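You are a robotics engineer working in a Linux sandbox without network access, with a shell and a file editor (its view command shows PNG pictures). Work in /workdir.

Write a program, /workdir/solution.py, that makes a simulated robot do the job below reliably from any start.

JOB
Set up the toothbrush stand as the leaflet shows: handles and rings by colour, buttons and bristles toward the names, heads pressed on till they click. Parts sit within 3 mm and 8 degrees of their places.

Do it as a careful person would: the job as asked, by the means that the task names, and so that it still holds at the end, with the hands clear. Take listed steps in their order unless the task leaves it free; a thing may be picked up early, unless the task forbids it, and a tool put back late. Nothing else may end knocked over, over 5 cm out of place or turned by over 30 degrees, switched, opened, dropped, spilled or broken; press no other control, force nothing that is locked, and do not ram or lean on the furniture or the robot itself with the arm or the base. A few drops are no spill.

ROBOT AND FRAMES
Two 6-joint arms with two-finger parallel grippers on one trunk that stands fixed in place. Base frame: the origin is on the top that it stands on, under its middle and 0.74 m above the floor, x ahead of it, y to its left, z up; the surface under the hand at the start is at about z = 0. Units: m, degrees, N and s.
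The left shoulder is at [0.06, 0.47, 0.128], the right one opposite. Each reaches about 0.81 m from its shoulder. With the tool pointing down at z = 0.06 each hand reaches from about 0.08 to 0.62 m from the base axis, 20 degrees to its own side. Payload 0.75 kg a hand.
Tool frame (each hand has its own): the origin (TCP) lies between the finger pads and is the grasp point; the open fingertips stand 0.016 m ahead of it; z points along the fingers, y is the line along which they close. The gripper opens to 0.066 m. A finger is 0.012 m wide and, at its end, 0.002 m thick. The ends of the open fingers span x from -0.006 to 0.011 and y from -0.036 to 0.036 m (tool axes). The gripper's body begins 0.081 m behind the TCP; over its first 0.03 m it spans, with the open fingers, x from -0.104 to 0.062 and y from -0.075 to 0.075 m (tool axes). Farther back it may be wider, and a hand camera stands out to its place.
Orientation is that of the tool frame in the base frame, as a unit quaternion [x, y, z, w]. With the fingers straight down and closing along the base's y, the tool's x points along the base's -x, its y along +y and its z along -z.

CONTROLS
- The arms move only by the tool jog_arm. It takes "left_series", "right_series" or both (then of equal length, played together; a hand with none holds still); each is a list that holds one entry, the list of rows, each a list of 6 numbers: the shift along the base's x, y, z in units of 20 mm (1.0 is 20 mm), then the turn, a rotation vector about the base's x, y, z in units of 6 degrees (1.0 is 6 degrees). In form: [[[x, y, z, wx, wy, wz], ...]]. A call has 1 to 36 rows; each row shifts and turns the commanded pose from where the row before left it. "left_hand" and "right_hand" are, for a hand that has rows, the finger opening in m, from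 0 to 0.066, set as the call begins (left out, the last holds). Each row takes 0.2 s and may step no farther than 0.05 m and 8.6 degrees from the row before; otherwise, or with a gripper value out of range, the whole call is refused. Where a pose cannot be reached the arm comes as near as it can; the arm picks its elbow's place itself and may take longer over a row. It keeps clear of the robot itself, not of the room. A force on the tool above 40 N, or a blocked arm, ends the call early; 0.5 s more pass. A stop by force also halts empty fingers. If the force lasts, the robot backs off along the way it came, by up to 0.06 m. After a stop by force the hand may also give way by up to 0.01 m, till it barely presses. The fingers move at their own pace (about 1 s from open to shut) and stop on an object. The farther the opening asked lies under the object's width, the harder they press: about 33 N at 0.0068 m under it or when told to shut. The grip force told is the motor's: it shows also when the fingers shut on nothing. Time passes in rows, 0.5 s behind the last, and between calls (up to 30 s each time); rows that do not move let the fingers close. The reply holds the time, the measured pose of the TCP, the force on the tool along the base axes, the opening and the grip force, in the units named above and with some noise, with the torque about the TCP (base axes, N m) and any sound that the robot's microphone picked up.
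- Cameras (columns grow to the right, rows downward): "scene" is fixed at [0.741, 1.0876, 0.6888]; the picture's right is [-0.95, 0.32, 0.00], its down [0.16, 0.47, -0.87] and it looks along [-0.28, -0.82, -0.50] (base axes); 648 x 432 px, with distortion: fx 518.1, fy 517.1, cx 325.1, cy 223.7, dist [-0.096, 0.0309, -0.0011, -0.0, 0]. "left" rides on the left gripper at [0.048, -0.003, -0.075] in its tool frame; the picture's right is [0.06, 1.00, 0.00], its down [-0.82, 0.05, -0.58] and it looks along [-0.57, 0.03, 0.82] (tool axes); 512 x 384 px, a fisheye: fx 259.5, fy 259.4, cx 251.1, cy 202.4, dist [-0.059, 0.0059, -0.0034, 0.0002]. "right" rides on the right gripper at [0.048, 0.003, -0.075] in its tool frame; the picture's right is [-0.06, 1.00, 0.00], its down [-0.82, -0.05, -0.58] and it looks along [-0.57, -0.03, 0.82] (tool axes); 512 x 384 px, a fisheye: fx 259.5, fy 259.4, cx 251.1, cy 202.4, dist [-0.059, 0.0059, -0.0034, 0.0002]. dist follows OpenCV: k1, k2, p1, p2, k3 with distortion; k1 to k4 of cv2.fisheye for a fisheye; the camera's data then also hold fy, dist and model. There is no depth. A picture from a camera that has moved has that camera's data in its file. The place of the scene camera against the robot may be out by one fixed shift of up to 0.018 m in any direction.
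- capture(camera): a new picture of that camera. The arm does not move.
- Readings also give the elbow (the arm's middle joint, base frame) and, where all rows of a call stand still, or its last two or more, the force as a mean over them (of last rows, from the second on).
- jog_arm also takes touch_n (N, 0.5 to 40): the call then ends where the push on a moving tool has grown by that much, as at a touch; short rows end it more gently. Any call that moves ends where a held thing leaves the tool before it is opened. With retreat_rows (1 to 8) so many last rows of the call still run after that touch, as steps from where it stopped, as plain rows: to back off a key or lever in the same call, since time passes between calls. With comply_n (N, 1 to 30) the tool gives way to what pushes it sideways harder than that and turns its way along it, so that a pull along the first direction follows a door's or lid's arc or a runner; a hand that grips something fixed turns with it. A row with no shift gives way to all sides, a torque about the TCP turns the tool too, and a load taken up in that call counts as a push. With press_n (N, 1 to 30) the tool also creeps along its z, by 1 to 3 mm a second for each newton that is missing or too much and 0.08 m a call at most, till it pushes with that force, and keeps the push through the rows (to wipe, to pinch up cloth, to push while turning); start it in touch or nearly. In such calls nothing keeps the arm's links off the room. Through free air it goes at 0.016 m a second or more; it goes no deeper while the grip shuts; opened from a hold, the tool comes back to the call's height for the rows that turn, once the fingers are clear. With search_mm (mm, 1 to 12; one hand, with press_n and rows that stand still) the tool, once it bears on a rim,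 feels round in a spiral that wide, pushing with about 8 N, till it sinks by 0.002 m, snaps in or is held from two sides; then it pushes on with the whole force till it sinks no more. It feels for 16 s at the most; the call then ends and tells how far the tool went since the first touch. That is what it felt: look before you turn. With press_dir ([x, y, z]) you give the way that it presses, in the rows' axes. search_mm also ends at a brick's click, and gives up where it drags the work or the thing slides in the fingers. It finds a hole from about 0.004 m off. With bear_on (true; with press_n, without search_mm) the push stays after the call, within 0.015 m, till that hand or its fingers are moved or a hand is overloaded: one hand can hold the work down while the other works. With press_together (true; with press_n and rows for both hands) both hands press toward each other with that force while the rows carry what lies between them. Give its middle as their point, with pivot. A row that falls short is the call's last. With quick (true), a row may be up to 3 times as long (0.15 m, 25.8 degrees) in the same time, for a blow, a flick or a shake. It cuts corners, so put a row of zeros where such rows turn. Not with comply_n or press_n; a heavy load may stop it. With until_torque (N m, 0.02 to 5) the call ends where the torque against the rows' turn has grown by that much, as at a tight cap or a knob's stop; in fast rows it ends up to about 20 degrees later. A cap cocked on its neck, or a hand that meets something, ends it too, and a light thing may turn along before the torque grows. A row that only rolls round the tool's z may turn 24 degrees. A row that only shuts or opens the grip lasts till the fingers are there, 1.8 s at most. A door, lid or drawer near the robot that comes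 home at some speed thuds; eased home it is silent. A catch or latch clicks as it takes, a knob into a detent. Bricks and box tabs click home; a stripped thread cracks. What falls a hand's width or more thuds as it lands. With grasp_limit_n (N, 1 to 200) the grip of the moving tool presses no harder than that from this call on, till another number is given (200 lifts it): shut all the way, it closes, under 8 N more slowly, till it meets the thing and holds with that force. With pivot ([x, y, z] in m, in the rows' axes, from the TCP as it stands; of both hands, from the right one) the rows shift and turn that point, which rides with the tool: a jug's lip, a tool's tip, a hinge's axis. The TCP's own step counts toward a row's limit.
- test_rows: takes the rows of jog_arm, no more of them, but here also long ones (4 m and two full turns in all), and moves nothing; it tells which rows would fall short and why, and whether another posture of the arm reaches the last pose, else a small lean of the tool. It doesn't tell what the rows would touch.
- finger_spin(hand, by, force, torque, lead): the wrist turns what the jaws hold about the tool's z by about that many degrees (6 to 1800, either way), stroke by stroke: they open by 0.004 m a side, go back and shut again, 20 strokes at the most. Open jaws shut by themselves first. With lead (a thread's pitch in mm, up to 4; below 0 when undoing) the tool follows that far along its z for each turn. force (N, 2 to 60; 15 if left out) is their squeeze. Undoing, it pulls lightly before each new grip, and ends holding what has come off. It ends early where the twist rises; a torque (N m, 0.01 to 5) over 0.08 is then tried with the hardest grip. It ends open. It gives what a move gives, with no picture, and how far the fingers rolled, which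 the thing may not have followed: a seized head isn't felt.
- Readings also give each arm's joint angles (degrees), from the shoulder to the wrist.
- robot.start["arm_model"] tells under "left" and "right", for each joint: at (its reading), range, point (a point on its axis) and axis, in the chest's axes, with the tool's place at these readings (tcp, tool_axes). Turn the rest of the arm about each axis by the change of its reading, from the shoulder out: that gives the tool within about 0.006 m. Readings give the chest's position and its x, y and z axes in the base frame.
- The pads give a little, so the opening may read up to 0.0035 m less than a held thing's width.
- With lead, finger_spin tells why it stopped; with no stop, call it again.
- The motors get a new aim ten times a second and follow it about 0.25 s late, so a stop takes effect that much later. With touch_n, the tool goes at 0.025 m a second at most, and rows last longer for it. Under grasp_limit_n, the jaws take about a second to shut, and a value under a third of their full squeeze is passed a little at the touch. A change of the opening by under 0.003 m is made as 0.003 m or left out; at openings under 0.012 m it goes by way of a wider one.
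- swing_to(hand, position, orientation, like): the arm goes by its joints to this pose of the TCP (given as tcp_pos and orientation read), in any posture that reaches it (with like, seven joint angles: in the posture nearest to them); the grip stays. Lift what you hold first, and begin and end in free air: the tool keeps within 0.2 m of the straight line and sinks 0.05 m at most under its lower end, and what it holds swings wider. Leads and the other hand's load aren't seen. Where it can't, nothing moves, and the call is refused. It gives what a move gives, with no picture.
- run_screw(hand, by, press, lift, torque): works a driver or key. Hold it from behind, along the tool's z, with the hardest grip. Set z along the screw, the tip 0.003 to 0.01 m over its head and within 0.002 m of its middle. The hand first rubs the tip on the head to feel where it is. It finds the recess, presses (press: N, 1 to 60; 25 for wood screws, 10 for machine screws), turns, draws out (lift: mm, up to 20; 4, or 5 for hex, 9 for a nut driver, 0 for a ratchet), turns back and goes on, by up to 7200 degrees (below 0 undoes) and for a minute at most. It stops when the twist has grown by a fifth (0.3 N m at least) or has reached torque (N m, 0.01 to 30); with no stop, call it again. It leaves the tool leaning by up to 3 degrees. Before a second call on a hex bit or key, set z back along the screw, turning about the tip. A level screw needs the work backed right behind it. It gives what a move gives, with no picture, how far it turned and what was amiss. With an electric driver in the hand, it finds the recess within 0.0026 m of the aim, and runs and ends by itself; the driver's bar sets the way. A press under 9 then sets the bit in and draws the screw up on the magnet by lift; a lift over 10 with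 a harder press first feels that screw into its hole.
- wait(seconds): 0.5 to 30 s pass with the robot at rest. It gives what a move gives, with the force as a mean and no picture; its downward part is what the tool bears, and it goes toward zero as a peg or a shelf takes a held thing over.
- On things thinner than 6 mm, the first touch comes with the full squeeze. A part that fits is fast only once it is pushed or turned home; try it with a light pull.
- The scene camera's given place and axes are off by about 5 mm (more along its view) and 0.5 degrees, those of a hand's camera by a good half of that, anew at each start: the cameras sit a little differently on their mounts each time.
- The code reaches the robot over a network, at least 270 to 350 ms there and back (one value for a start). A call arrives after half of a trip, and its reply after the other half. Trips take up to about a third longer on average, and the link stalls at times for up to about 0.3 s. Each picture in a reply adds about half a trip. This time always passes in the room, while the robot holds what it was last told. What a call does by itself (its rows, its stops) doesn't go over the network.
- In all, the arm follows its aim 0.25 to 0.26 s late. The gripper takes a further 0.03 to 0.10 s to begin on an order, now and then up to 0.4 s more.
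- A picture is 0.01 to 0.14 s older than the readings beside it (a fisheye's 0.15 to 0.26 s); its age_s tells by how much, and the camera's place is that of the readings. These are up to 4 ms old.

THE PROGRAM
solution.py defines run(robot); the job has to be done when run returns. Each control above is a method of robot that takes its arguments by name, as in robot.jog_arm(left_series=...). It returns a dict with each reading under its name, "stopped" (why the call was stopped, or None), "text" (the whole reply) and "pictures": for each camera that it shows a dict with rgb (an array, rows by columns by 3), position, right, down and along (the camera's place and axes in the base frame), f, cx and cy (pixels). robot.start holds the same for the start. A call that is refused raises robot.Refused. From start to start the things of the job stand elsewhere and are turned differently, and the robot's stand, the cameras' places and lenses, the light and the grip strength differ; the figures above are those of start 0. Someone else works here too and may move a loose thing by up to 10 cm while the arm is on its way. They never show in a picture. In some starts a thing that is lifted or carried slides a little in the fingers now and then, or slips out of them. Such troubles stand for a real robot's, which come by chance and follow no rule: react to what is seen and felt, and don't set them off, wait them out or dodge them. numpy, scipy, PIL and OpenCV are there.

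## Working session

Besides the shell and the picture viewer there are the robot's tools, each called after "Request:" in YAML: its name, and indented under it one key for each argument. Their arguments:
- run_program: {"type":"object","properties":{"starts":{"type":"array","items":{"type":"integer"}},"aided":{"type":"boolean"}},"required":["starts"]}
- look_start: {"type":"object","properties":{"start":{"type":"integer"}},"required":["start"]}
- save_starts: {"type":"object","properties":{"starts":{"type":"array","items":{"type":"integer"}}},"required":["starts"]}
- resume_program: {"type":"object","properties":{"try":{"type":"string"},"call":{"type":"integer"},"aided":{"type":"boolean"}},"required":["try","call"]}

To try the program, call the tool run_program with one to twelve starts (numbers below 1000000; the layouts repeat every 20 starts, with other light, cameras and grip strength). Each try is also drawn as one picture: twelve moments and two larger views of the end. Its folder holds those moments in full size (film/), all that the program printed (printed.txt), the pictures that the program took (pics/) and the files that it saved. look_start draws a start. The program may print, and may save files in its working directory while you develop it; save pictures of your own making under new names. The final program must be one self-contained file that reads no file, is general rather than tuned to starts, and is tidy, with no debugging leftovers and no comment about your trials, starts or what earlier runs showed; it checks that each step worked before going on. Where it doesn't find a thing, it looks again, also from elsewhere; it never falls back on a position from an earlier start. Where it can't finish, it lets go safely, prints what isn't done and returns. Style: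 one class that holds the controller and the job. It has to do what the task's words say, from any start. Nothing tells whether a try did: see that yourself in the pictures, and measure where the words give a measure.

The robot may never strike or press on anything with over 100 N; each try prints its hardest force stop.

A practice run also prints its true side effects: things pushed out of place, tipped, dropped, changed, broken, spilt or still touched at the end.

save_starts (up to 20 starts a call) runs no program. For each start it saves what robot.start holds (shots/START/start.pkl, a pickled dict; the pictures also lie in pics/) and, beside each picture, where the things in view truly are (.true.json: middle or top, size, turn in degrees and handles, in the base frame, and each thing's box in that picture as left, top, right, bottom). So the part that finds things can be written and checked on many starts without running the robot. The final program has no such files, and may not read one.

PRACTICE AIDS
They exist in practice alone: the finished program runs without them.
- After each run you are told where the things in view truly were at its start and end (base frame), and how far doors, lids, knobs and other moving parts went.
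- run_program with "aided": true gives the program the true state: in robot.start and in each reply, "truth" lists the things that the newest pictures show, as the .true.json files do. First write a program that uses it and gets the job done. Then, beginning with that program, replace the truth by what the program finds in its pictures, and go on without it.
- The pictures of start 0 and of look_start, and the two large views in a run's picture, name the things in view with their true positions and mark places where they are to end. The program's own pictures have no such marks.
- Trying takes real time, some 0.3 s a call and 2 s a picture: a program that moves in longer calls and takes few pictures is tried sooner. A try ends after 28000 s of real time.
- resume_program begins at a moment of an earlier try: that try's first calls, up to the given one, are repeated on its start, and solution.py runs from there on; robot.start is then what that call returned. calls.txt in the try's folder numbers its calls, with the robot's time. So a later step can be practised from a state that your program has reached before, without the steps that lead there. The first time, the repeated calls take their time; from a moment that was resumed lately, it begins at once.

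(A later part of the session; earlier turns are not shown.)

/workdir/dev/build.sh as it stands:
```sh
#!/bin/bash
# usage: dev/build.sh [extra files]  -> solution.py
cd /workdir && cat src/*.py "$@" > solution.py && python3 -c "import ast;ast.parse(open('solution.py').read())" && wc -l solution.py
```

Request:
run_program:
  starts: [121,123,128,131]
  aided: true

```text
start 121: the program ran to its end; ended at 714 s after 230 calls; force stops 0; side effects: none; picture: runs/026_start121/film.png
truly, at the start (base frame, m): toothbrush stand middle [0.134, 0.042, 0.015], turned 101.0 degrees; teal brush handle middle [0.307, 0.331, 0.08], turned -97.0 degrees; teal marker ring middle [0.056, -0.173, 0.016], turned -89.0 degrees; blue brush handle middle [0.188, 0.317, 0.08], turned -74.0 degrees; blue marker ring middle [0.233, -0.079, 0.004], turned -39.0 degrees; pink brush handle middle [0.366, 0.338, 0.08], turned -89.0 degrees; pink marker ring middle [0.02, -0.147, 0.016], turned -122.0 degrees; yellow brush handle middle [0.247, 0.324, 0.08], turned -67.0 degrees; yellow marker ring middle [0.153, -0.155, 0.016], turned -172.0 degrees; green rinse cup middle [0.3, -0.257, 0.038], turned -171.0 degrees; fresh brush head middle [-0.006, -0.229, 0.052], turned -89.0 degrees; fresh brush head middle [0.054, -0.228, 0.052], turned -89.0 degrees; fresh brush head middle [0.114, -0.227, 0.052], turned -89.0 degrees; fresh brush head middle [0.174, -0.226, 0.052], turned -89.0 degrees; leaflet middle [0.441, 0.048, 0.133], turned -89.0 degrees; handle block middle [0.277, 0.328, 0.012], turned -83.0 degrees
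truly, at the end (base frame, m): toothbrush stand middle [0.134, 0.042, 0.015], turned 101.0 degrees; teal brush handle middle [0.307, 0.331, 0.08], turned -97.0 degrees; teal marker ring middle [0.056, -0.173, 0.016], turned -89.0 degrees; blue brush handle middle [0.188, 0.317, 0.08], turned -74.0 degrees; blue marker ring middle [0.233, -0.079, 0.004], turned -39.0 degrees; pink brush handle middle [0.366, 0.338, 0.08], turned -89.0 degrees; pink marker ring middle [0.02, -0.147, 0.016], turned -122.0 degrees; yellow marker ring middle [0.153, -0.155, 0.016], turned -172.0 degrees; green rinse cup middle [0.111, 0.151, 0.048], turned 114.0 degrees; fresh brush head middle [-0.006, -0.229, 0.052], turned -89.0 degrees; fresh brush head middle [0.054, -0.228, 0.052], turned -89.0 degrees; fresh brush head middle [0.114, -0.227, 0.052], turned -89.0 degrees; fresh brush head middle [0.174, -0.226, 0.052], turned -89.0 degrees; handle block middle [0.277, 0.328, 0.012], turned -83.0 degrees; peg board middle [0.086, -0.199, 0.014], turned -89.0 degrees; leaflet middle [0.441, 0.048, 0.133], turned -89.0 degrees
True [0.01]; True [0.01]; True [0.01]; 230 66 572s []

start 123: the program ran to its end; ended at 838 s after 286 calls; force stops 0; side effects: none; picture: runs/026_start123/film.png
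truly, at the start (base frame, m): toothbrush stand middle [0.151, -0.069, 0.015], turned -87.0 degrees; teal brush handle middle [0.17, 0.194, 0.08], turned -131.0 degrees; teal marker ring middle [0.145, -0.269, 0.016], turned -82.0 degrees; blue brush handle middle [0.063, 0.249, 0.08], turned -108.0 degrees; blue marker ring middle [0.258, -0.283, 0.016], turned 33.0 degrees; pink brush handle middle [0.223, 0.167, 0.08], turned -123.0 degrees; pink marker ring middle [0.017, -0.156, 0.004], turned -116.0 degrees; yellow brush handle middle [0.116, 0.222, 0.08], turned -101.0 degrees; yellow marker ring middle [0.194, -0.269, 0.016], turned 45.0 degrees; green rinse cup middle [0.353, -0.409, 0.038], turned -1.0 degrees; fresh brush head middle [0.058, -0.333, 0.052], turned -90.0 degrees; fresh brush head middle [0.118, -0.333, 0.052], turned -90.0 degrees; fresh brush head middle [0.178, -0.333, 0.052], turned -90.0 degrees; fresh brush head middle [0.238, -0.333, 0.052], turned -90.0 degrees; peg board middle [0.15, -0.305, 0.014], turned -90.0 degrees; leaflet middle [0.461, -0.046, 0.133], turned -86.0 degrees
truly, at the end (base frame, m): toothbrush stand middle [0.151, -0.069, 0.015], turned -87.0 degrees; teal brush handle middle [0.17, 0.194, 0.08], turned -131.0 degrees; teal marker ring middle [0.145, -0.269, 0.016], turned -82.0 degrees; blue brush handle middle [0.063, 0.249, 0.08], turned -108.0 degrees; blue marker ring middle [0.258, -0.283, 0.016], turned 33.0 degrees; pink brush handle middle [0.223, 0.167, 0.08], turned -123.0 degrees; pink marker ring middle [0.017, -0.156, 0.004], turned -116.0 degrees; yellow brush handle middle [0.116, 0.222, 0.08], turned -101.0 degrees; yellow marker ring middle [0.194, -0.269, 0.016], turned 45.0 degrees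; green rinse cup middle [0.156, -0.18, 0.048], turned -51.0 degrees; fresh brush head middle [0.058, -0.333, 0.052], turned -90.0 degrees; fresh brush head middle [0.118, -0.333, 0.052], turned -90.0 degrees; fresh brush head middle [0.178, -0.333, 0.052], turned -90.0 degrees; fresh brush head middle [0.238, -0.333, 0.052], turned -90.0 degrees; peg board middle [0.15, -0.305, 0.014], turned -90.0 degrees; leaflet middle [0.461, -0.046, 0.133], turned -86.0 degrees
True [0.01]; True [0.01]; True [0.01]; 286 79 739s []

start 128: the program ran to its end; ended at 644 s after 219 calls; force stops 0; side effects: none; picture: runs/026_start128/film.png
truly, at the start (base frame, m): toothbrush stand middle [0.188, -0.037, 0.015], turned -101.0 degrees; teal brush handle middle [0.296, 0.233, 0.08], turned -114.0 degrees; teal marker ring middle [0.066, -0.123, 0.004], turned 64.0 degrees; blue brush handle middle [0.178, 0.254, 0.08], turned -91.0 degrees; blue marker ring middle [0.275, -0.23, 0.004], turned 18.0 degrees; pink brush handle middle [0.355, 0.223, 0.08], turned -106.0 degrees; pink marker ring middle [0.022, -0.203, 0.004], turned 101.0 degrees; yellow brush handle middle [0.237, 0.244, 0.08], turned -84.0 degrees; yellow marker ring middle [0.05, -0.164, 0.004], turned 159.0 degrees; green rinse cup middle [0.312, -0.433, 0.038], turned -56.0 degrees; fresh brush head middle [0.058, -0.333, 0.052], turned -90.0 degrees; fresh brush head middle [0.118, -0.333, 0.052], turned -90.0 degrees; fresh brush head middle [0.178, -0.333, 0.052], turned -90.0 degrees; fresh brush head middle [0.238, -0.333, 0.052], turned -90.0 degrees; handle block middle [0.267, 0.239, 0.012], turned -100.0 degrees; leaflet middle [0.444, -0.152, 0.133], turned -85.0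 degrees
truly, at the end (base frame, m): toothbrush stand middle [0.188, -0.037, 0.015], turned -101.0 degrees; teal brush handle middle [0.296, 0.233, 0.08], turned -114.0 degrees; teal marker ring middle [0.066, -0.123, 0.004], turned 64.0 degrees; blue brush handle middle [0.178, 0.254, 0.08], turned -91.0 degrees; blue marker ring middle [0.275, -0.23, 0.004], turned 18.0 degrees; pink brush handle middle [0.355, 0.223, 0.08], turned -106.0 degrees; pink marker ring middle [0.022, -0.203, 0.004], turned 101.0 degrees; yellow brush handle middle [0.237, 0.244, 0.08], turned -84.0 degrees; yellow marker ring middle [0.05, -0.164, 0.004], turned 159.0 degrees; green rinse cup middle [0.166, -0.146, 0.048], turned -65.0 degrees; fresh brush head middle [0.058, -0.333, 0.052], turned -90.0 degrees; fresh brush head middle [0.118, -0.333, 0.052], turned -90.0 degrees; fresh brush head middle [0.178, -0.333, 0.052], turned -90.0 degrees; fresh brush head middle [0.238, -0.333, 0.052], turned -90.0 degrees; peg board middle [0.15, -0.305, 0.014], turned -90.0 degrees; leaflet middle [0.444, -0.152, 0.133], turned -85.0 degrees
True [0.01]; True [0.01]; True [0.01]; 219 65 543s []

start 131: the program ran to its end; ended at 1028 s after 386 calls; force stops 0; side effects: none; picture: runs/026_start131/film.png
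truly, at the start (base frame, m): toothbrush stand middle [0.171, -0.017, 0.015], turned -96.0 degrees; teal brush handle middle [0.174, 0.231, 0.08], turned -122.0 degrees; teal marker ring middle [0.12, -0.278, 0.016], turned -90.0 degrees; blue brush handle middle [0.06, 0.268, 0.08], turned -99.0 degrees; blue marker ring middle [0.27, -0.091, 0.004], turned -166.0 degrees; pink brush handle middle [0.231, 0.212, 0.08], turned -114.0 degrees; pink marker ring middle [0.174, -0.223, 0.004], turned -54.0 degrees; yellow brush handle middle [0.117, 0.25, 0.08], turned -92.0 degrees; yellow marker ring middle [0.299, -0.204, 0.004], turned 170.0 degrees; green rinse cup middle [0.242, -0.455, 0.038], turned 162.0 degrees; fresh brush head middle [0.058, -0.333, 0.052], turned -90.0 degrees; fresh brush head middle [0.118, -0.333, 0.052], turned -90.0 degrees; fresh brush head middle [0.178, -0.333, 0.052], turned -90.0 degrees; fresh brush head middle [0.238, -0.333, 0.052], turned -90.0 degrees; peg board middle [0.15, -0.305, 0.014], turned -90.0 degrees; handle block middle [0.146, 0.24, 0.012], turned -108.0 degrees
truly, at the end (base frame, m): toothbrush stand middle [0.171, -0.017, 0.015], turned -96.0 degrees; teal brush handle middle [0.174, 0.231, 0.08], turned -122.0 degrees; teal marker ring middle [0.12, -0.278, 0.016], turned -90.0 degrees; blue brush handle middle [0.06, 0.268, 0.08], turned -99.0 degrees; blue marker ring middle [0.27, -0.091, 0.004], turned -166.0 degrees; pink brush handle middle [0.231, 0.212, 0.08], turned -114.0 degrees; pink marker ring middle [0.174, -0.223, 0.004], turned -54.0 degrees; yellow brush handle middle [0.117, 0.25, 0.08], turned -92.0 degrees; yellow marker ring middle [0.299, -0.204, 0.004], turned 170.0 degrees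; green rinse cup middle [0.159, -0.128, 0.048], turned -44.0 degrees; fresh brush head middle [0.058, -0.333, 0.052], turned -90.0 degrees; fresh brush head middle [0.118, -0.333, 0.052], turned -90.0 degrees; fresh brush head middle [0.178, -0.333, 0.052], turned -90.0 degrees; fresh brush head middle [0.238, -0.333, 0.052], turned -90.0 degrees; peg board middle [0.15, -0.305, 0.014], turned -90.0 degrees; leaflet middle [0.451, -0.096, 0.133], turned -93.0 degrees
True [0.01]; True [0.01]; True [0.01]; 386 97 848s ["something is in the left hand's way", "something is in the cup's way", "something is in the cup's way"]
```

```bash
cd /workdir && for s in 121 123 128; do echo == $s; grep -c touch runs/026_start$s/trace.txt; grep -n "SETBACK\|plan \|in_place\|TEXT\|RESULT\|feel_in\|press_home" runs/026_start$s/trace.txt | cut -c1-110; done; echo; grep -n "SETBACK\|plan \|in_place\|TEXT\|RESULT\|touch\|feel_in" runs/026_start131/trace.txt | cut -c1-140
```

```text
== 121
22
48:   in_place cup False [450.6  -9.1   0.2  -0. ] 0 e[-2,3,0]
49:   plan cup right final pitch 30 w 0.051 worth 1.42
56:   plan cup* right final pitch 31 w None worth 1.10
61:73 [213s] feel_in cup* 
70:87 [234s] press_home cup*  
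77:   in_place cup True [0.2 1.  0.3 0. ] 0 e[-4,3,1]
79:RESULT True [([0.111, 0.152, 0.048], 114.0, 0, [0.01, 0.085])]
80:   plan cup left relay [0.23 0.47] pitch 15 w 0.051 worth 1.20
88:   plan cup* left relay [0.39 0.54] pitch 14 w None worth 0.70
97:   in_place cup False [478.7  -9.8   0.1  -0. ] 0 e[-7,1,0]
98:   plan cup left final pitch 15 w 0.051 worth 1.50
105:   plan cup* left final pitch 16 w None worth 1.10
110:150 [392s] feel_in cup* 
117:160 [409s] press_home cup*  
123:   in_place cup True [ 0.3  0.7  0.2 -0. ] 0 e[-4,2,0]
125:RESULT True [([0.111, 0.152, 0.048], 113.0, 0, [0.01, 0.085])]
126:   plan cup left relay [0.51 0.52] pitch 15 w 0.051 worth 1.20
134:   plan cup* left relay [0.27 0.48] pitch 14 w None worth 0.70
143:   in_place cup False [364.4  -9.8   0.   -0. ] 0 e[-7,2,0]
144:   plan cup left final pitch 15 w 0.051 worth 1.50
151:   plan cup* left final pitch 13 w None worth 1.10
156:217 [552s] feel_in cup* 
163:224 [564s] press_home cup*  
169:   in_place cup True [0.5 0.7 0.1 0. ] 0 e[-4,2,0]
171:RESULT True [([0.111, 0.151, 0.048], 114.0, 0, [0.01, 0.085])]
== 123
42
48:   in_place cup False [301.   -8.5   0.4   0. ] 0 e[7,6,1]
49:   plan cup right final pitch 15 w 0.051 worth 1.50
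56:   plan cup* right final pitch 14 w None worth 1.10
61:70 [187s] feel_in cup* 
68:80 [204s] press_home cup*  
74:   in_place cup True [ 0.3  1.2  0.5 -0. ] 0 e[3,3,1]
76:RESULT True [([0.156, -0.18, 0.048], -47.0, 0, [0.01, 0.085])]
77:   plan cup right relay [ 0.29 -0.5 ] pitch 15 w 0.051 worth 1.20
85:   plan cup* right relay [ 0.45 -0.45] pitch 13 w None worth 0.70
94:   in_place cup False [401.7 -10.    0.1  -0. ] 0 e[9,9,0]
95:   plan cup right final pitch 15 w 0.051 worth 1.50
102:   plan cup* right final pitch 14 w None worth 1.10
108:137 [363s] feel_in cup* 
125:161 [416s] press_home cup*  
131:   in_place cup True [ 0.5  0.9  0.2 -0. ] 0 e[3,4,0]
133:RESULT True [([0.156, -0.18, 0.048], -50.0, 0, [0.01, 0.085])]
134:   plan cup right relay [ 0.46 -0.4 ] pitch 15 w 0.051 worth 1.20
142:   plan cup* right relay [ 0.52 -0.44] pitch 14 w None worth 0.70
151:   in_place cup False [448.6 -10.7   0.1   0. ] 0 e[9,9,0]
152:   plan cup right final pitch 15 w 0.051 worth 1.50
159:   plan cup* right final pitch 16 w None worth 1.10
164:217 [556s] feel_in cup* 
196:280 [731s] press_home cup*  
202:   in_place cup True [ 0.1  1.1  0.4 -0. ] 0 e[3,3,1]
204:RESULT True [([0.156, -0.18, 0.048], -51.0, 0, [0.01, 0.085])]
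== 128
20
48:   in_place cup False [323.   -9.9   0.2   0. ] 0 e[-2,-3,0]
49:   plan cup right final pitch 15 w 0.051 worth 1.50
56:   plan cup* right final pitch 14 w None worth 1.10
61:75 [196s] feel_in cup* 
68:85 [214s] press_home cup*  
74:   in_place cup True [ 0.3  0.7  0.4 -0. ] 0 e[-1,0,1]
76:RESULT True [([0.166, -0.147, 0.048], -80.0, 0, [0.01, 0.085])]
77:   plan cup right relay [ 0.28 -0.55] pitch 15 w 0.051 worth 1.20
85:   plan cup* right relay [ 0.23 -0.52] pitch 16 w None worth 0.70
94:   in_place cup False [378.1 -10.2   0.2   0. ] 0 e[-4,-2,0]
95:   plan cup right final pitch 15 w 0.051 worth 1.50
102:   plan cup* right final pitch 15 w None worth 1.10
107:143 [361s] feel_in cup* 
114:153 [377s] press_home cup*  
120:   in_place cup True [0.3 1.1 0.3 0. ] 0 e[-1,-1,1]
122:RESULT True [([0.166, -0.147, 0.048], -74.0, 0, [0.01, 0.085])]
123:   plan cup right relay [ 0.34 -0.54] pitch 15 w 0.051 worth 1.20
131:   plan cup* right relay [ 0.36 -0.54] pitch 14 w None worth 0.70
140:   in_place cup False [439.  -10.5   0.2   0. ] 0 e[-3,-3,-1]
141:   plan cup right final pitch 15 w 0.051 worth 1.50
148:   plan cup* right final pitch 14 w None worth 1.10
153:203 [517s] feel_in cup* 
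160:213 [534s] press_home cup*  
166:   in_place cup True [0.4 0.8 0.4 0. ] 0 e[-1,0,1]
168:RESULT True [([0.166, -0.146, 0.048], -65.0, 0, [0.01, 0.085])]

48:   in_place cup False [336.   -9.2   0.3   0. ] 0 e[-14,1,0]
49:   plan cup right final pitch 15 w 0.051 worth 1.50
56:   plan cup* right final pitch 15 w None worth 1.10
61:69 [190s] feel_in cup* 
63:      75 touch F0 aside [-0.5  0.7] above 19.8 lean 6.4 yaw 0.0 miss [0.7 1.2 1.3] [-0.1, 1.5, 2.4] 0.0512
64:      76 touch F0 aside [0.6 0.5] above 10.9 lean 2.7 yaw -0.0 miss [ 0.3 -0.5 -1.9] [2.2, 7.1, -0.9] 0.0512
65:      77 touch F0 aside [0.3 0.2] above 3.6 lean 1.8 yaw 0.0 miss [-0.4 -1.  -0.3] [0.6, 0.7, 2.8] 0.0512
66:      78 touch F0 aside [-0.3  0.5] above 1.5 lean 2.0 yaw 0.0 miss [-1.  -0.7  3.5] [-2.3, -8.7, 10.5] 0.0512
67:      79 touch F0 aside [-0.3  0.4] above 1.3 lean 1.9 yaw 0.0 miss [-1.  -0.8  3.3] [-3.8, -9.4, 9.5] 0.0512
70:      80 touch F0 aside [-0.5  0.4] above 1.3 lean 1.9 yaw 0.0 miss [-0.2  0.  -0. ] [1.0, 2.5, 3.4] 0.0512
74:   in_place cup True [0.2 0.9 0.4 0. ] 0 e[-9,1,1]
76:RESULT True [([0.159, -0.128, 0.048], 157.0, 0, [0.01, 0.085])]
77:   plan cup left relay [0.37 0.24] pitch 15 w 0.051 worth 1.20
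82:      95 touch F0 aside [ 2.5 -0.9] above 52.3 lean 1.1 yaw 0.0 miss [ 2.2 -0.7  6.5] [-2.9, 12.0, -4.0] 0.051
84:   plan cup* left relay [0.36 0.29] pitch 15 w None worth 0.70
93:   in_place cup False [466.4  -9.9   0.1  -0. ] 0 e[-6,-1,-1]
94:   plan cup left final pitch 15 w 0.051 worth 1.50
101:   plan cup* left final pitch 16 w None worth 1.10
106:132 [336s] feel_in cup* 
108:      137 touch F0 aside [ 0.4 -1.9] above 21.7 lean 6.0 yaw -0.0 miss [-0.8 -1.4  3.2] [1.4, -7.2, 1.3] 0.0508
109:      138 touch F0 aside [ 0.7 -2.1] above 28.1 lean 6.0 yaw -0.0 miss [ 0.3 -0.3 -0.4] [-1.1, 9.6, -2.8] 0.0508
111:      144 touch F0 aside [ 0.7 -0.4] above 19.3 lean 6.1 yaw -0.0 miss [-0.7  0.1  0.8] [0.7, -3.7, 1.2] 0.0508
112:      145 touch F0 aside [-0.3 -1.5] above 15.9 lean 3.3 yaw -0.0 miss [-0.2 -1.3  3.7] [-3.5, 13.3, 2.3] 0.0508
113:      146 touch F0 aside [-0.1 -1.5] above 16.9 lean 1.9 yaw -0.0 miss [ 0.4 -1.6  8. ] [-4.1, 15.6, 3.6] 0.0508
114:      147 touch F0 aside [ 0.1 -0.3] above 23.2 lean 1.9 yaw -0.0 miss [ 0.2  1.3 -5.3] [-0.4, 4.9, -4.1] 0.0508
116:      153 touch F0 aside [ 1.7 -1.6] above 22.0 lean 4.5 yaw -0.0 miss [-0.1 -1.7  3.5] [1.3, -8.6, 1.3] 0.0508
117:      154 touch F0 aside [ 1.6 -0.3] above 26.7 lean 4.3 yaw -0.0 miss [-0.1  1.3 -1.8] [0.3, -0.1, -1.7] 0.0508
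119:      160 touch F0 aside [0.1 0.3] above 16.9 lean 3.9 yaw -0.0 miss [-0.5 -0.5 -1.6] [2.9, -13.7, 0.4] 0.0508
120:      161 touch F0 aside [-0.7  0.6] above 11.6 lean 1.9 yaw -0.0 miss [ 0.4 -0.2  1.8] [-2.5, 15.2, -1.4] 0.0508
121:      162 touch F0 aside [-0.7 -0.6] above 8.6 lean 1.6 yaw -0.0 miss [ 0.4 -1.4  4. ] [-0.9, 6.0, 0.5] 0.0508
122:      163 touch F0 aside [-0.7 -1.1] above 6.2 lean 1.5 yaw -0.0 miss [ 0.4 -1.9  4.6] [0.4, -1.7, 3.2] 0.0508
123:      164 touch F0 aside [-0.5 -1. ] above 2.3 lean 1.5 yaw -0.0 miss [ 0.6 -1.8  3. ] [-0.1, 3.6, 0.7] 0.0508
124:      165 touch F0 aside [-0.5 -1.4] above 1.8 lean 1.4 yaw -0.0 miss [ 0.6 -2.2  3.8] [-0.3, 2.4, 0.0] 0.0508
126:      166 touch F0 aside [-0.4 -1. ] above 1.8 lean 1.5 yaw -0.0 miss [ 0.7 -1.8  3.8] [2.3, -9.1, 0.6] 0.0508
127:      167 touch F4 aside [-0.3 -1. ] above 1.9 lean 1.6 yaw -0.0 miss [ 0.8 -1.8  3.9] [1.1, -6.4, 0.8] 0.0508
128:      168 touch F8 aside [-0.3 -0.6] above 1.8 lean 1.5 yaw -0.0 miss [ 0.7 -1.4  3.8] [3.9, -12.4, 6.8] 0.0508
129:      169 touch F12 aside [ 0.2 -0.4] above 1.3 lean 1.7 yaw -0.0 miss [ 1.3 -1.2  3.3] [0.4, -3.2, 5.9] 0.0508
131:      170 touch F0 aside [ 0.2 -0.5] above 1.5 lean 1.7 yaw -0.0 miss [ 0.  -0.   0.1] [2.7, -14.0, 2.9] 0.0508
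135:   in_place cup True [ 0.2  1.   0.1 -0. ] 0 e[-9,1,1]
137:RESULT True [([0.16, -0.128, 0.048], 51.0, 0, [0.01, 0.085])]
138:   plan cup left relay [0.3  0.37] pitch 15 w 0.051 worth 1.20
142:SETBACK 189 something is in the left hand's way
144:   plan cup left relay [0.31 0.43] pitch 15 w 0.051 worth 1.20
149:      202 touch F0 aside [ 1.5 -0. ] above 46.3 lean 4.6 yaw -0.0 miss [ 0.9 -1.  -3.9] [-3.3, 16.2, -4.0] 0.0505
151:   plan cup* left relay [0.32 0.42] pitch 15 w None worth 0.70
162:   in_place cup False [572.7  -9.8   0.1  -0. ] 0 e[-4,-1,-1]
163:   plan cup left final pitch 15 w 0.051 worth 1.50
170:   plan cup* left final pitch 16 w None worth 1.10
175:243 [609s] feel_in cup* 
177:      249 touch F0 aside [ 0.8 -1.4] above 18.7 lean 5.8 yaw -0.0 miss [-0.4 -1.   0.2] [1.6, -9.0, 2.6] 0.0512
178:      250 touch F0 aside [-1.8 -2.6] above 17.2 lean 1.8 yaw -0.0 miss [-1.7 -1.6  5.5] [-3.9, 16.3, 0.5] 0.0513
179:      251 touch F0 aside [-2.  -3.6] above 17.6 lean 1.8 yaw -0.0 miss [-1.6 -2.6  7.4] [1.2, -5.7, 10.1] 0.0513
180:      252 touch F0 aside [-1.2 -4.5] above 28.2 lean 2.2 yaw -0.0 miss [ 0.8 -0.9 -0.3] [-3.2, 14.9, -2.4] 0.0513
183:      261 touch F0 aside [ 1.7 -1.5] above 21.7 lean 5.5 yaw -0.0 miss [ 0.6 -1.   3.2] [3.0, -9.0, 2.0] 0.0512
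184:      262 touch F0 aside [ 2.2 -1.4] above 28.0 lean 5.7 yaw -0.0 miss [ 0.4  0.  -0.5] [3.5, -13.5, -0.7] 0.0512
186:      266 touch F0 aside [ 1.8 -1.8] above 26.2 lean 5.8 yaw -0.0 miss [ 0.  -1.1  7.7] [-1.9, 8.1, -1.4] 0.0512
187:      267 touch F0 aside [ 2.  -2.4] above 28.2 lean 5.9 yaw -0.0 miss [ 0.2 -0.6 -1. ] [-0.4, 1.1, -1.4] 0.0512
189:      273 touch F0 aside [-1.4  0.1] above 24.6 lean 4.9 yaw -0.0 miss [-0.6  1.3  6.1] [-2.4, 11.7, -2.0] 0.0512
190:      274 touch F0 aside [-2.1  3.6] above 23.8 lean 4.4 yaw -0.0 miss [-0.7  3.4 -4.7] [0.1, 2.0, -5.3] 0.0512
192:      280 touch F0 aside [-0.6 -1.2] above 25.0 lean 5.3 yaw -0.0 miss [ 0.  -2.   6.5] [-0.9, 0.3, -0.7] 0.0512
193:      281 touch F0 aside [-1.  -0.6] above 25.0 lean 5.2 yaw -0.0 miss [-0.5  0.6 -3.5] [1.3, -7.5, -2.7] 0.0512
195:      287 touch F0 aside [3.5 1.8] above 23.0 lean 5.6 yaw -0.0 miss [0.4 0.4 4.5] [-1.3, 4.2, -1.4] 0.0512
196:      288 touch F0 aside [3.1 2.5] above 25.1 lean 5.6 yaw -0.0 miss [-0.4  0.7 -3.4] [1.4, -5.0, -3.5] 0.0512
198:      294 touch F0 aside [ 3.8 -2.9] above 26.4 lean 6.3 yaw -0.0 miss [ 0.9 -1.   7.9] [-0.9, 7.6, -0.5] 0.0512
199:      295 touch F0 aside [ 3.6 -1.9] above 26.8 lean 6.2 yaw -0.0 miss [-0.2  1.  -2.7] [-1.9, 7.3, -2.9] 0.0512
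201:      301 touch F0 aside [-0.1 -5. ] above 28.9 lean 5.9 yaw -0.0 miss [ 0.8 -2.6 10.4] [0.0, 1.7, 1.0] 0.0512
202:SETBACK 301 something is in the cup's way
205:   plan cup* left final pitch 20 w None worth 1.21
210:309 [710s] feel_in cup* 
212:      315 touch F0 aside [ 0.6 -0.1] above 19.2 lean 6.5 yaw -0.0 miss [-0.4  0.7  0.7] [-0.2, -3.1, -1.0] 0.0512
213:      316 touch F0 aside [-0.3  0.3] above 17.5 lean 4.3 yaw -0.0 miss [-0.2 -0.1  5.3] [-2.9, 14.1, -2.8] 0.0512
214:      317 touch F0 aside [0.1 0.1] above 17.8 lean 2.1 yaw -0.0 miss [ 0.6 -0.6  7.3] [-2.3, 4.7, -0.4] 0.0512
215:      318 touch F0 aside [-0.4  2.9] above 23.7 lean 1.3 yaw -0.0 miss [-0.6  2.8 -4.8] [-1.3, 2.7, -5.7] 0.0512
217:      323 touch F0 aside [ 2.  -2.5] above 25.3 lean 6.5 yaw -0.0 miss [ 0.6 -1.7  6.8] [0.3, -2.3, 2.3] 0.0512
218:      324 touch F0 aside [ 2.4 -3. ] above 25.2 lean 6.6 yaw -0.0 miss [ 0.4 -0.5 -3.3] [2.6, -12.2, 0.9] 0.0512
220:      328 touch F0 aside [1.3 0. ] above 24.2 lean 5.9 yaw -0.0 miss [0.2 0.4 5.7] [-2.0, 10.5, -0.2] 0.0512
221:      329 touch F0 aside [1.4 0.6] above 27.2 lean 5.9 yaw -0.0 miss [ 0.1  0.6 -1.3] [2.4, -7.3, -2.3] 0.0512
223:      334 touch F0 aside [ 1.3 -2.7] above 28.4 lean 6.4 yaw -0.0 miss [ 0.7 -1.9  9.9] [0.0, -0.9, 1.7] 0.0512
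224:SETBACK 334 something is in the cup's way
227:   plan cup* left relay [0.35 0.41] pitch 20 w None worth 0.70
235:   in_place cup False [573.3  -9.7   0.1   0. ] 0 e[-5,-1,-1]
236:   plan cup left final pitch 15 w 0.051 worth 1.78
243:   plan cup* left final pitch 14 w None worth 1.12
248:368 [818s] feel_in cup* 
250:      372 touch F0 aside [1.1 0.1] above 18.3 lean 6.4 yaw -0.0 miss [-0.1  0.6 -0.2] [1.2, -5.0, 0.7] 0.0513
251:      373 touch F0 aside [-0.6  0.5] above 14.9 lean 1.0 yaw -0.0 miss [-0.6  0.   3.6] [-2.6, 15.8, -2.1] 0.0513
252:      374 touch F0 aside [-0.2 -0.6] above 11.1 lean 1.1 yaw -0.0 miss [-0.  -1.1  3.2] [1.7, -8.8, 0.8] 0.0513
253:      375 touch F0 aside [-0.9 -1. ] above 8.8 lean 0.9 yaw -0.0 miss [-0.8 -1.6  4.7] [0.8, -3.6, 2.6] 0.0513
254:      376 touch F0 aside [-0.4  0.7] above 5.3 lean 0.9 yaw -0.0 miss [-0.2  0.2  3.5] [-3.3, 13.4, -2.3] 0.0513
255:      377 touch F0 aside [-0.3  0.4] above 1.0 lean 0.9 yaw -0.0 miss [-0.2 -0.2  2.7] [0.8, -8.5, 2.1] 0.0513
256:      378 touch F0 aside [-0.9  0.9] above 0.9 lean 0.8 yaw -0.0 miss [-0.7  0.3  2.9] [-2.4, 9.4, -3.2] 0.0513
259:      379 touch F0 aside [-0.9  0.8] above 1.0 lean 0.8 yaw -0.0 miss [-0.  -0.1  0.1] [0.9, -6.0, -0.3] 0.0513
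263:   in_place cup True [0.1 1.1 0.1 0. ] 0 e[-9,1,1]
265:RESULT True [([0.159, -0.128, 0.048], -44.0, 0, [0.01, 0.085])]
```

```bash
cd /workdir && dev/build.sh dev/aid.py dev/trace.py
```

```text
2646 solution.py
```

Request:
run_program:
  starts: [126,127,129,130]
  aided: true

```text
start 126: the program ran to its end; ended at 2040 s after 686 calls; force stops 0; side effects: none; picture: runs/027_start126/film.png
truly, at the start (base frame, m): toothbrush stand middle [0.218, -0.054, 0.015], turned -56.0 degrees; teal marker ring middle [0.185, 0.173, 0.016], turned 138.0 degrees; blue brush handle middle [0.197, -0.367, 0.08], turned 74.0 degrees; blue marker ring middle [0.025, 0.075, 0.004], turned -56.0 degrees; pink marker ring middle [0.277, 0.142, 0.004], turned -165.0 degrees; yellow brush handle middle [0.143, -0.342, 0.08], turned 81.0 degrees; yellow marker ring middle [0.103, 0.201, 0.016], turned 51.0 degrees; green rinse cup middle [0.122, 0.326, 0.038], turned -179.0 degrees; fresh brush head middle [0.224, 0.241, 0.052], turned 90.0 degrees; fresh brush head middle [0.164, 0.241, 0.052], turned 90.0 degrees; fresh brush head middle [0.104, 0.24, 0.052], turned 90.0 degrees; fresh brush head middle [0.044, 0.24, 0.052], turned 90.0 degrees; peg board middle [0.132, 0.213, 0.014], turned 90.0 degrees; handle block middle [0.116, -0.329, 0.012], turned 65.0 degrees
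truly, at the end (base frame, m): toothbrush stand middle [0.267, -0.038, 0.015], turned -54.0 degrees; teal brush handle middle [0.194, 0.063, 0.084], turned -55.0 degrees; teal marker ring middle [0.193, 0.063, 0.132], turned 29.0 degrees; blue brush handle middle [0.226, 0.019, 0.084], turned -54.0 degrees; blue marker ring middle [0.226, 0.019, 0.132], turned 70.0 degrees; pink brush handle middle [0.258, -0.025, 0.084], turned -56.0 degrees; pink marker ring middle [0.258, -0.025, 0.132], turned -109.0 degrees; yellow brush handle middle [0.29, -0.071, 0.084], turned -54.0 degrees; yellow marker ring middle [0.29, -0.071, 0.132], turned -135.0 degrees; green rinse cup middle [0.332, -0.129, 0.048], turned -125.0 degrees; fresh brush head middle [0.224, 0.017, 0.178], turned -56.0 degrees; fresh brush head middle [0.288, -0.072, 0.178], turned -54.0 degrees; fresh brush head middle [0.192, 0.062, 0.178], turned -55.0 degrees; fresh brush head middle [0.256, -0.026, 0.178], turned -55.0 degrees
686 197 1655s ['something is not where it was']

start 127: the program ran to its end; ended at 2234 s after 721 calls; force stops 0; side effects: none; picture: runs/027_start127/film.png
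truly, at the start (base frame, m): toothbrush stand middle [0.134, 0.035, 0.015], turned -91.0 degrees; teal brush handle middle [0.193, 0.306, 0.08], turned -84.0 degrees; teal marker ring middle [0.052, -0.133, 0.004], turned 143.0 degrees; blue brush handle middle [0.08, 0.265, 0.08], turned -61.0 degrees; blue marker ring middle [0.219, -0.246, 0.016], turned 8.0 degrees; pink brush handle middle [0.249, 0.327, 0.08], turned -76.0 degrees; pink marker ring middle [0.032, -0.181, 0.004], turned 70.0 degrees; yellow brush handle middle [0.137, 0.286, 0.08], turned -54.0 degrees; yellow marker ring middle [0.183, -0.201, 0.016], turned -114.0 degrees; green rinse cup middle [0.207, -0.378, 0.038], turned -54.0 degrees; fresh brush head middle [0.058, -0.283, 0.052], turned -90.0 degrees; fresh brush head middle [0.118, -0.283, 0.052], turned -90.0 degrees; fresh brush head middle [0.178, -0.283, 0.052], turned -90.0 degrees; fresh brush head middle [0.238, -0.283, 0.052], turned -90.0 degrees; handle block middle [0.165, 0.296, 0.012], turned -70.0 degrees; peg board middle [0.15, -0.255, 0.014], turned -90.0 degrees
truly, at the end (base frame, m): toothbrush stand middle [0.134, 0.035, 0.015], turned -91.0 degrees; teal brush handle middle [0.136, 0.16, 0.084], turned -90.0 degrees; teal marker ring middle [0.136, 0.16, 0.132], turned -138.0 degrees; blue brush handle middle [0.134, 0.106, 0.084], turned -88.0 degrees; blue marker ring middle [0.134, 0.106, 0.132], turned 149.0 degrees; pink brush handle middle [0.134, 0.05, 0.084], turned -89.0 degrees; pink marker ring middle [0.134, 0.051, 0.132], turned -86.0 degrees; yellow brush handle middle [0.133, -0.006, 0.084], turned -94.0 degrees; yellow marker ring middle [0.133, -0.006, 0.132], turned -48.0 degrees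; green rinse cup middle [0.132, -0.077, 0.048], turned -166.0 degrees; fresh brush head middle [0.132, 0.106, 0.178], turned -91.0 degrees; fresh brush head middle [0.132, 0.05, 0.178], turned -93.0 degrees; fresh brush head middle [0.13, -0.006, 0.178], turned -91.0 degrees; fresh brush head middle [0.134, 0.16, 0.178], turned -94.0 degrees
721 204 1846s ['the right arm did not arrive', 'something is not where it was']

start 129: the program ran to its end; ended at 2896 s after 907 calls; force stops 0; side effects: none; picture: runs/027_start129/film.png
truly, at the start (base frame, m): toothbrush stand middle [0.412, -0.074, 0.015], turned 122.0 degrees; teal brush handle middle [0.336, -0.421, 0.08], turned 77.0 degrees; teal marker ring middle [0.476, 0.147, 0.016], turned 25.0 degrees; blue brush handle middle [0.456, -0.419, 0.08], turned 100.0 degrees; blue marker ring middle [0.136, 0.119, 0.004], turned -113.0 degrees; pink brush handle middle [0.276, -0.421, 0.08], turned 85.0 degrees; pink marker ring middle [0.544, 0.134, 0.016], turned -92.0 degrees; yellow brush handle middle [0.396, -0.42, 0.08], turned 107.0 degrees; yellow marker ring middle [0.363, 0.158, 0.016], turned -91.0 degrees; green rinse cup middle [0.249, 0.264, 0.038], turned 31.0 degrees; fresh brush head middle [0.52, 0.196, 0.052], turned 91.0 degrees; fresh brush head middle [0.461, 0.194, 0.052], turned 91.0 degrees; fresh brush head middle [0.401, 0.193, 0.052], turned 91.0 degrees; fresh brush head middle [0.341, 0.191, 0.052], turned 91.0 degrees; peg board middle [0.429, 0.165, 0.014], turned 91.0 degrees; leaflet middle [0.171, -0.138, 0.133], turned 92.0 degrees
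truly, at the end (base frame, m): toothbrush stand middle [0.412, -0.074, 0.015], turned 122.0 degrees; teal brush handle middle [0.478, -0.179, 0.084], turned 122.0 degrees; teal marker ring middle [0.478, -0.18, 0.132], turned 159.0 degrees; blue brush handle middle [0.448, -0.133, 0.084], turned 126.0 degrees; blue marker ring middle [0.448, -0.133, 0.132], turned 75.0 degrees; pink brush handle middle [0.419, -0.086, 0.084], turned 121.0 degrees; pink marker ring middle [0.419, -0.086, 0.132], turned 178.0 degrees; yellow brush handle middle [0.412, -0.185, 0.014], turned 28.0 degrees; yellow marker ring middle [0.436, -0.229, 0.013], turned -152.0 degrees; green rinse cup middle [0.352, 0.021, 0.048], turned -80.0 degrees; fresh brush head middle [0.48, -0.178, 0.178], turned 123.0 degrees; fresh brush head middle [0.45, -0.132, 0.178], turned 122.0 degrees; fresh brush head middle [0.421, -0.085, 0.178], turned 122.0 degrees; fresh brush head middle [0.456, -0.269, 0.013], turned 30.0 degrees; leaflet middle [0.136, -0.143, 0.133], turned 80.0 degrees; peg board middle [0.426, 0.168, 0.014], turned 91.0 degrees
aborted
907 272 2378s ['no free way for the left arm', 'no free way for the left arm', 'no free way for the left arm', 'no free way for the left arm', 'no free way for the left arm', 'something is not where it was']

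start 130: the program ran to its end; ended at 1857 s after 655 calls; force stops 0; side effects: none; picture: runs/027_start130/film.png
truly, at the start (base frame, m): toothbrush stand middle [0.399, 0.021, 0.015], turned 75.0 degrees; teal brush handle middle [0.416, -0.254, 0.08], turned 72.0 degrees; teal marker ring middle [0.538, 0.298, 0.016], turned 92.0 degrees; blue brush handle middle [0.535, -0.262, 0.08], turned 95.0 degrees; blue marker ring middle [0.241, 0.17, 0.004], turned 94.0 degrees; pink brush handle middle [0.356, -0.249, 0.08], turned 80.0 degrees; pink marker ring middle [0.577, 0.292, 0.016], turned 59.0 degrees; yellow brush handle middle [0.475, -0.258, 0.08], turned 102.0 degrees; yellow marker ring middle [0.527, 0.144, 0.004], turned -164.0 degrees; green rinse cup middle [0.48, 0.495, 0.038], turned 28.0 degrees; fresh brush head middle [0.599, 0.355, 0.052], turned 92.0 degrees; fresh brush head middle [0.539, 0.353, 0.052], turned 92.0 degrees; fresh brush head middle [0.479, 0.352, 0.052], turned 92.0 degrees; fresh brush head middle [0.419, 0.35, 0.052], turned 92.0 degrees; leaflet middle [0.182, -0.077, 0.133], turned 96.0 degrees; handle block middle [0.445, -0.256, 0.012], turned 86.0 degrees
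truly, at the end (base frame, m): toothbrush stand middle [0.399, 0.021, 0.015], turned 75.0 degrees; teal brush handle middle [0.367, -0.1, 0.084], turned 75.0 degrees; teal marker ring middle [0.367, -0.1, 0.132], turned 38.0 degrees; blue brush handle middle [0.381, -0.047, 0.084], turned 72.0 degrees; blue marker ring middle [0.381, -0.048, 0.132], turned 138.0 degrees; pink brush handle middle [0.395, 0.006, 0.084], turned 76.0 degrees; pink marker ring middle [0.396, 0.006, 0.132], turned 22.0 degrees; yellow brush handle middle [0.41, 0.059, 0.084], turned 72.0 degrees; yellow marker ring middle [0.41, 0.059, 0.132], turned 112.0 degrees; green rinse cup middle [0.428, 0.129, 0.048], turned -150.0 degrees; fresh brush head middle [0.383, -0.048, 0.178], turned 75.0 degrees; fresh brush head middle [0.397, 0.006, 0.178], turned 75.0 degrees; fresh brush head middle [0.412, 0.058, 0.178], turned 76.0 degrees; fresh brush head middle [0.369, -0.101, 0.178], turned 75.0 degrees
655 194 1496s []
```

```bash
cd /workdir && grep -n "SETBACK\|plan \|TEXT\|confirm\|recover" runs/027_start129/trace.txt | cut -c1-130 | tail -90
```

```text
55:   plan yhand right relay [ 0.24 -0.57] pitch 0 w 0.028 worth 1.12
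62:   plan yhand* right relay [ 0.29 -0.55] pitch -2 w None worth 0.70
71:   plan yhand right final pitch 30 w 0.028 worth 1.42
78:   plan yhand* right final pitch 29 w None worth 1.10
100:   plan phand right final pitch 30 w 0.028 worth 1.27
107:   plan phand* right final pitch 30 w None worth 1.10
129:   plan bhand right final pitch 30 w 0.028 worth 1.42
136:   plan bhand* right final pitch 29 w None worth 1.10
158:   plan thand right final pitch 30 w 0.028 worth 1.42
165:   plan thand* right final pitch 29 w None worth 1.10
192:   plan yring left final pitch 30 w 0.018 worth 1.37
199:   plan yring* left final pitch 31 w None worth 1.10
221:   plan pring left final pitch 40 w 0.018 worth 1.28
228:   plan pring* left final pitch 41 w None worth 1.09
250:   plan bring left relay [ 0.34 -0.16] pitch 30 w 0.018 worth 0.54
257:   plan bring* left relay [ 0.32 -0.14] pitch 30 w None worth 0.42
259:SETBACK 336 no free way for the left arm
260:336 [833s] recover
262:   plan bring* left relay [ 0.34 -0.12] pitch 30 w None worth 0.31
264:SETBACK 336 no free way for the left arm
265:336 [843s] recover
267:   plan bring* left relay [ 0.34 -0.16] pitch 30 w None worth 0.56
269:SETBACK 336 no free way for the left arm
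270:336 [865s] recover
272:   plan bring* left relay [ 0.35 -0.12] pitch 30 w None worth 0.30
274:SETBACK 336 no free way for the left arm
275:336 [875s] recover
277:   plan bring* left relay [ 0.34 -0.09] pitch 30 w None worth -0.60
279:SETBACK 336 no free way for the left arm
280:336 [897s] recover
282:   plan bring* left relay [ 0.31 -0.14] pitch 30 w None worth -0.07
293:   plan bring right final pitch 30 w 0.018 worth 2.10
300:   plan bring* right final pitch 30 w None worth 1.69
322:   plan tring left relay [ 0.34 -0.12] pitch 30 w 0.018 worth 0.42
329:   plan tring* left relay [ 0.34 -0.16] pitch 30 w None worth 0.56
340:   plan tring right final pitch 20 w 0.018 worth 1.42
347:   plan tring* right final pitch 20 w None worth 1.10
368:   plan head0 left relay [ 0.34 -0.14] pitch 40 w 0.011 worth 0.88
375:   plan head0* left relay [ 0.34 -0.15] pitch 40 w None worth 0.57
384:SETBACK 484 something is not where it was
385:484 [1277s] recover
401:SETBACK 503 something is not where it was
402:503 [1314s] recover
409:   plan head0 right perch pitch 60 w 0.009 worth -0.36
416:   plan head0* right perch pitch 63 w None worth 0.50
429:SETBACK 542 the head does not go home
430:542 [1420s] recover
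432:   plan head0* right perch pitch 59 w None worth 0.50
440:SETBACK 556 the yellow handle cannot be made out
441:556 [1493s] recover
443:556 [1493s] confirm stan
448:   TEXT 561 ['heard: thud', 'stopped in row 36 (right hand): the held thing left the tool; the commanded pose is now the measu
449:SETBACK 561 the right arm was stopped: stopped in row 36 (right hand): the held thing left the tool; the commanded pose is now
450:561 [1535s] recover
457:SETBACK 575 the left arm did not arrive
466:   plan head1 left relay [ 0.31 -0.13] pitch 30 w 0.011 worth 0.79
473:   plan head1* left relay [ 0.31 -0.13] pitch 29 w None worth 0.39
483:   plan head1 right final pitch 20 w 0.011 worth 1.45
490:   plan head1* right final pitch 20 w None worth 1.10
511:   TEXT 655 ['heard: snap']
523:   plan head2 left relay [ 0.32 -0.08] pitch 20 w 0.011 worth 0.88
530:   plan head2* left relay [ 0.3  -0.03] pitch 18 w None worth 0.26
540:   plan head2 right final pitch 20 w 0.011 worth 1.08
547:   plan head2* right final pitch 20 w None worth 1.10
566:   TEXT 729 ['heard: snap']
579:   plan head3 left relay [ 0.31 -0.06] pitch 20 w 0.011 worth 0.85
586:   plan head3* left relay [ 0.32 -0.1 ] pitch 18 w None worth 0.45
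596:   plan head3 right final pitch 20 w 0.011 worth 1.38
603:   plan head3* right final pitch 19 w None worth 1.10
625:   TEXT 814 ['heard: snap']
638:   plan cup left final pitch 15 w 0.051 worth 1.50
645:   plan cup* left final pitch 13 w None worth 1.10
680:SETBACK 890 something is not where it was
681:890 [2339s] recover
694:SETBACK 907 no way to handle the yellow handle
695:907 [2378s] recover
699:SETBACK 907 no way to handle the yellow handle
700:907 [2378s] recover
704:SETBACK 907 no way to handle the yellow handle
705:907 [2378s] recover
709:SETBACK 907 no way to handle the yellow handle
710:907 [2378s] recover
714:SETBACK 907 no way to handle the yellow handle
```

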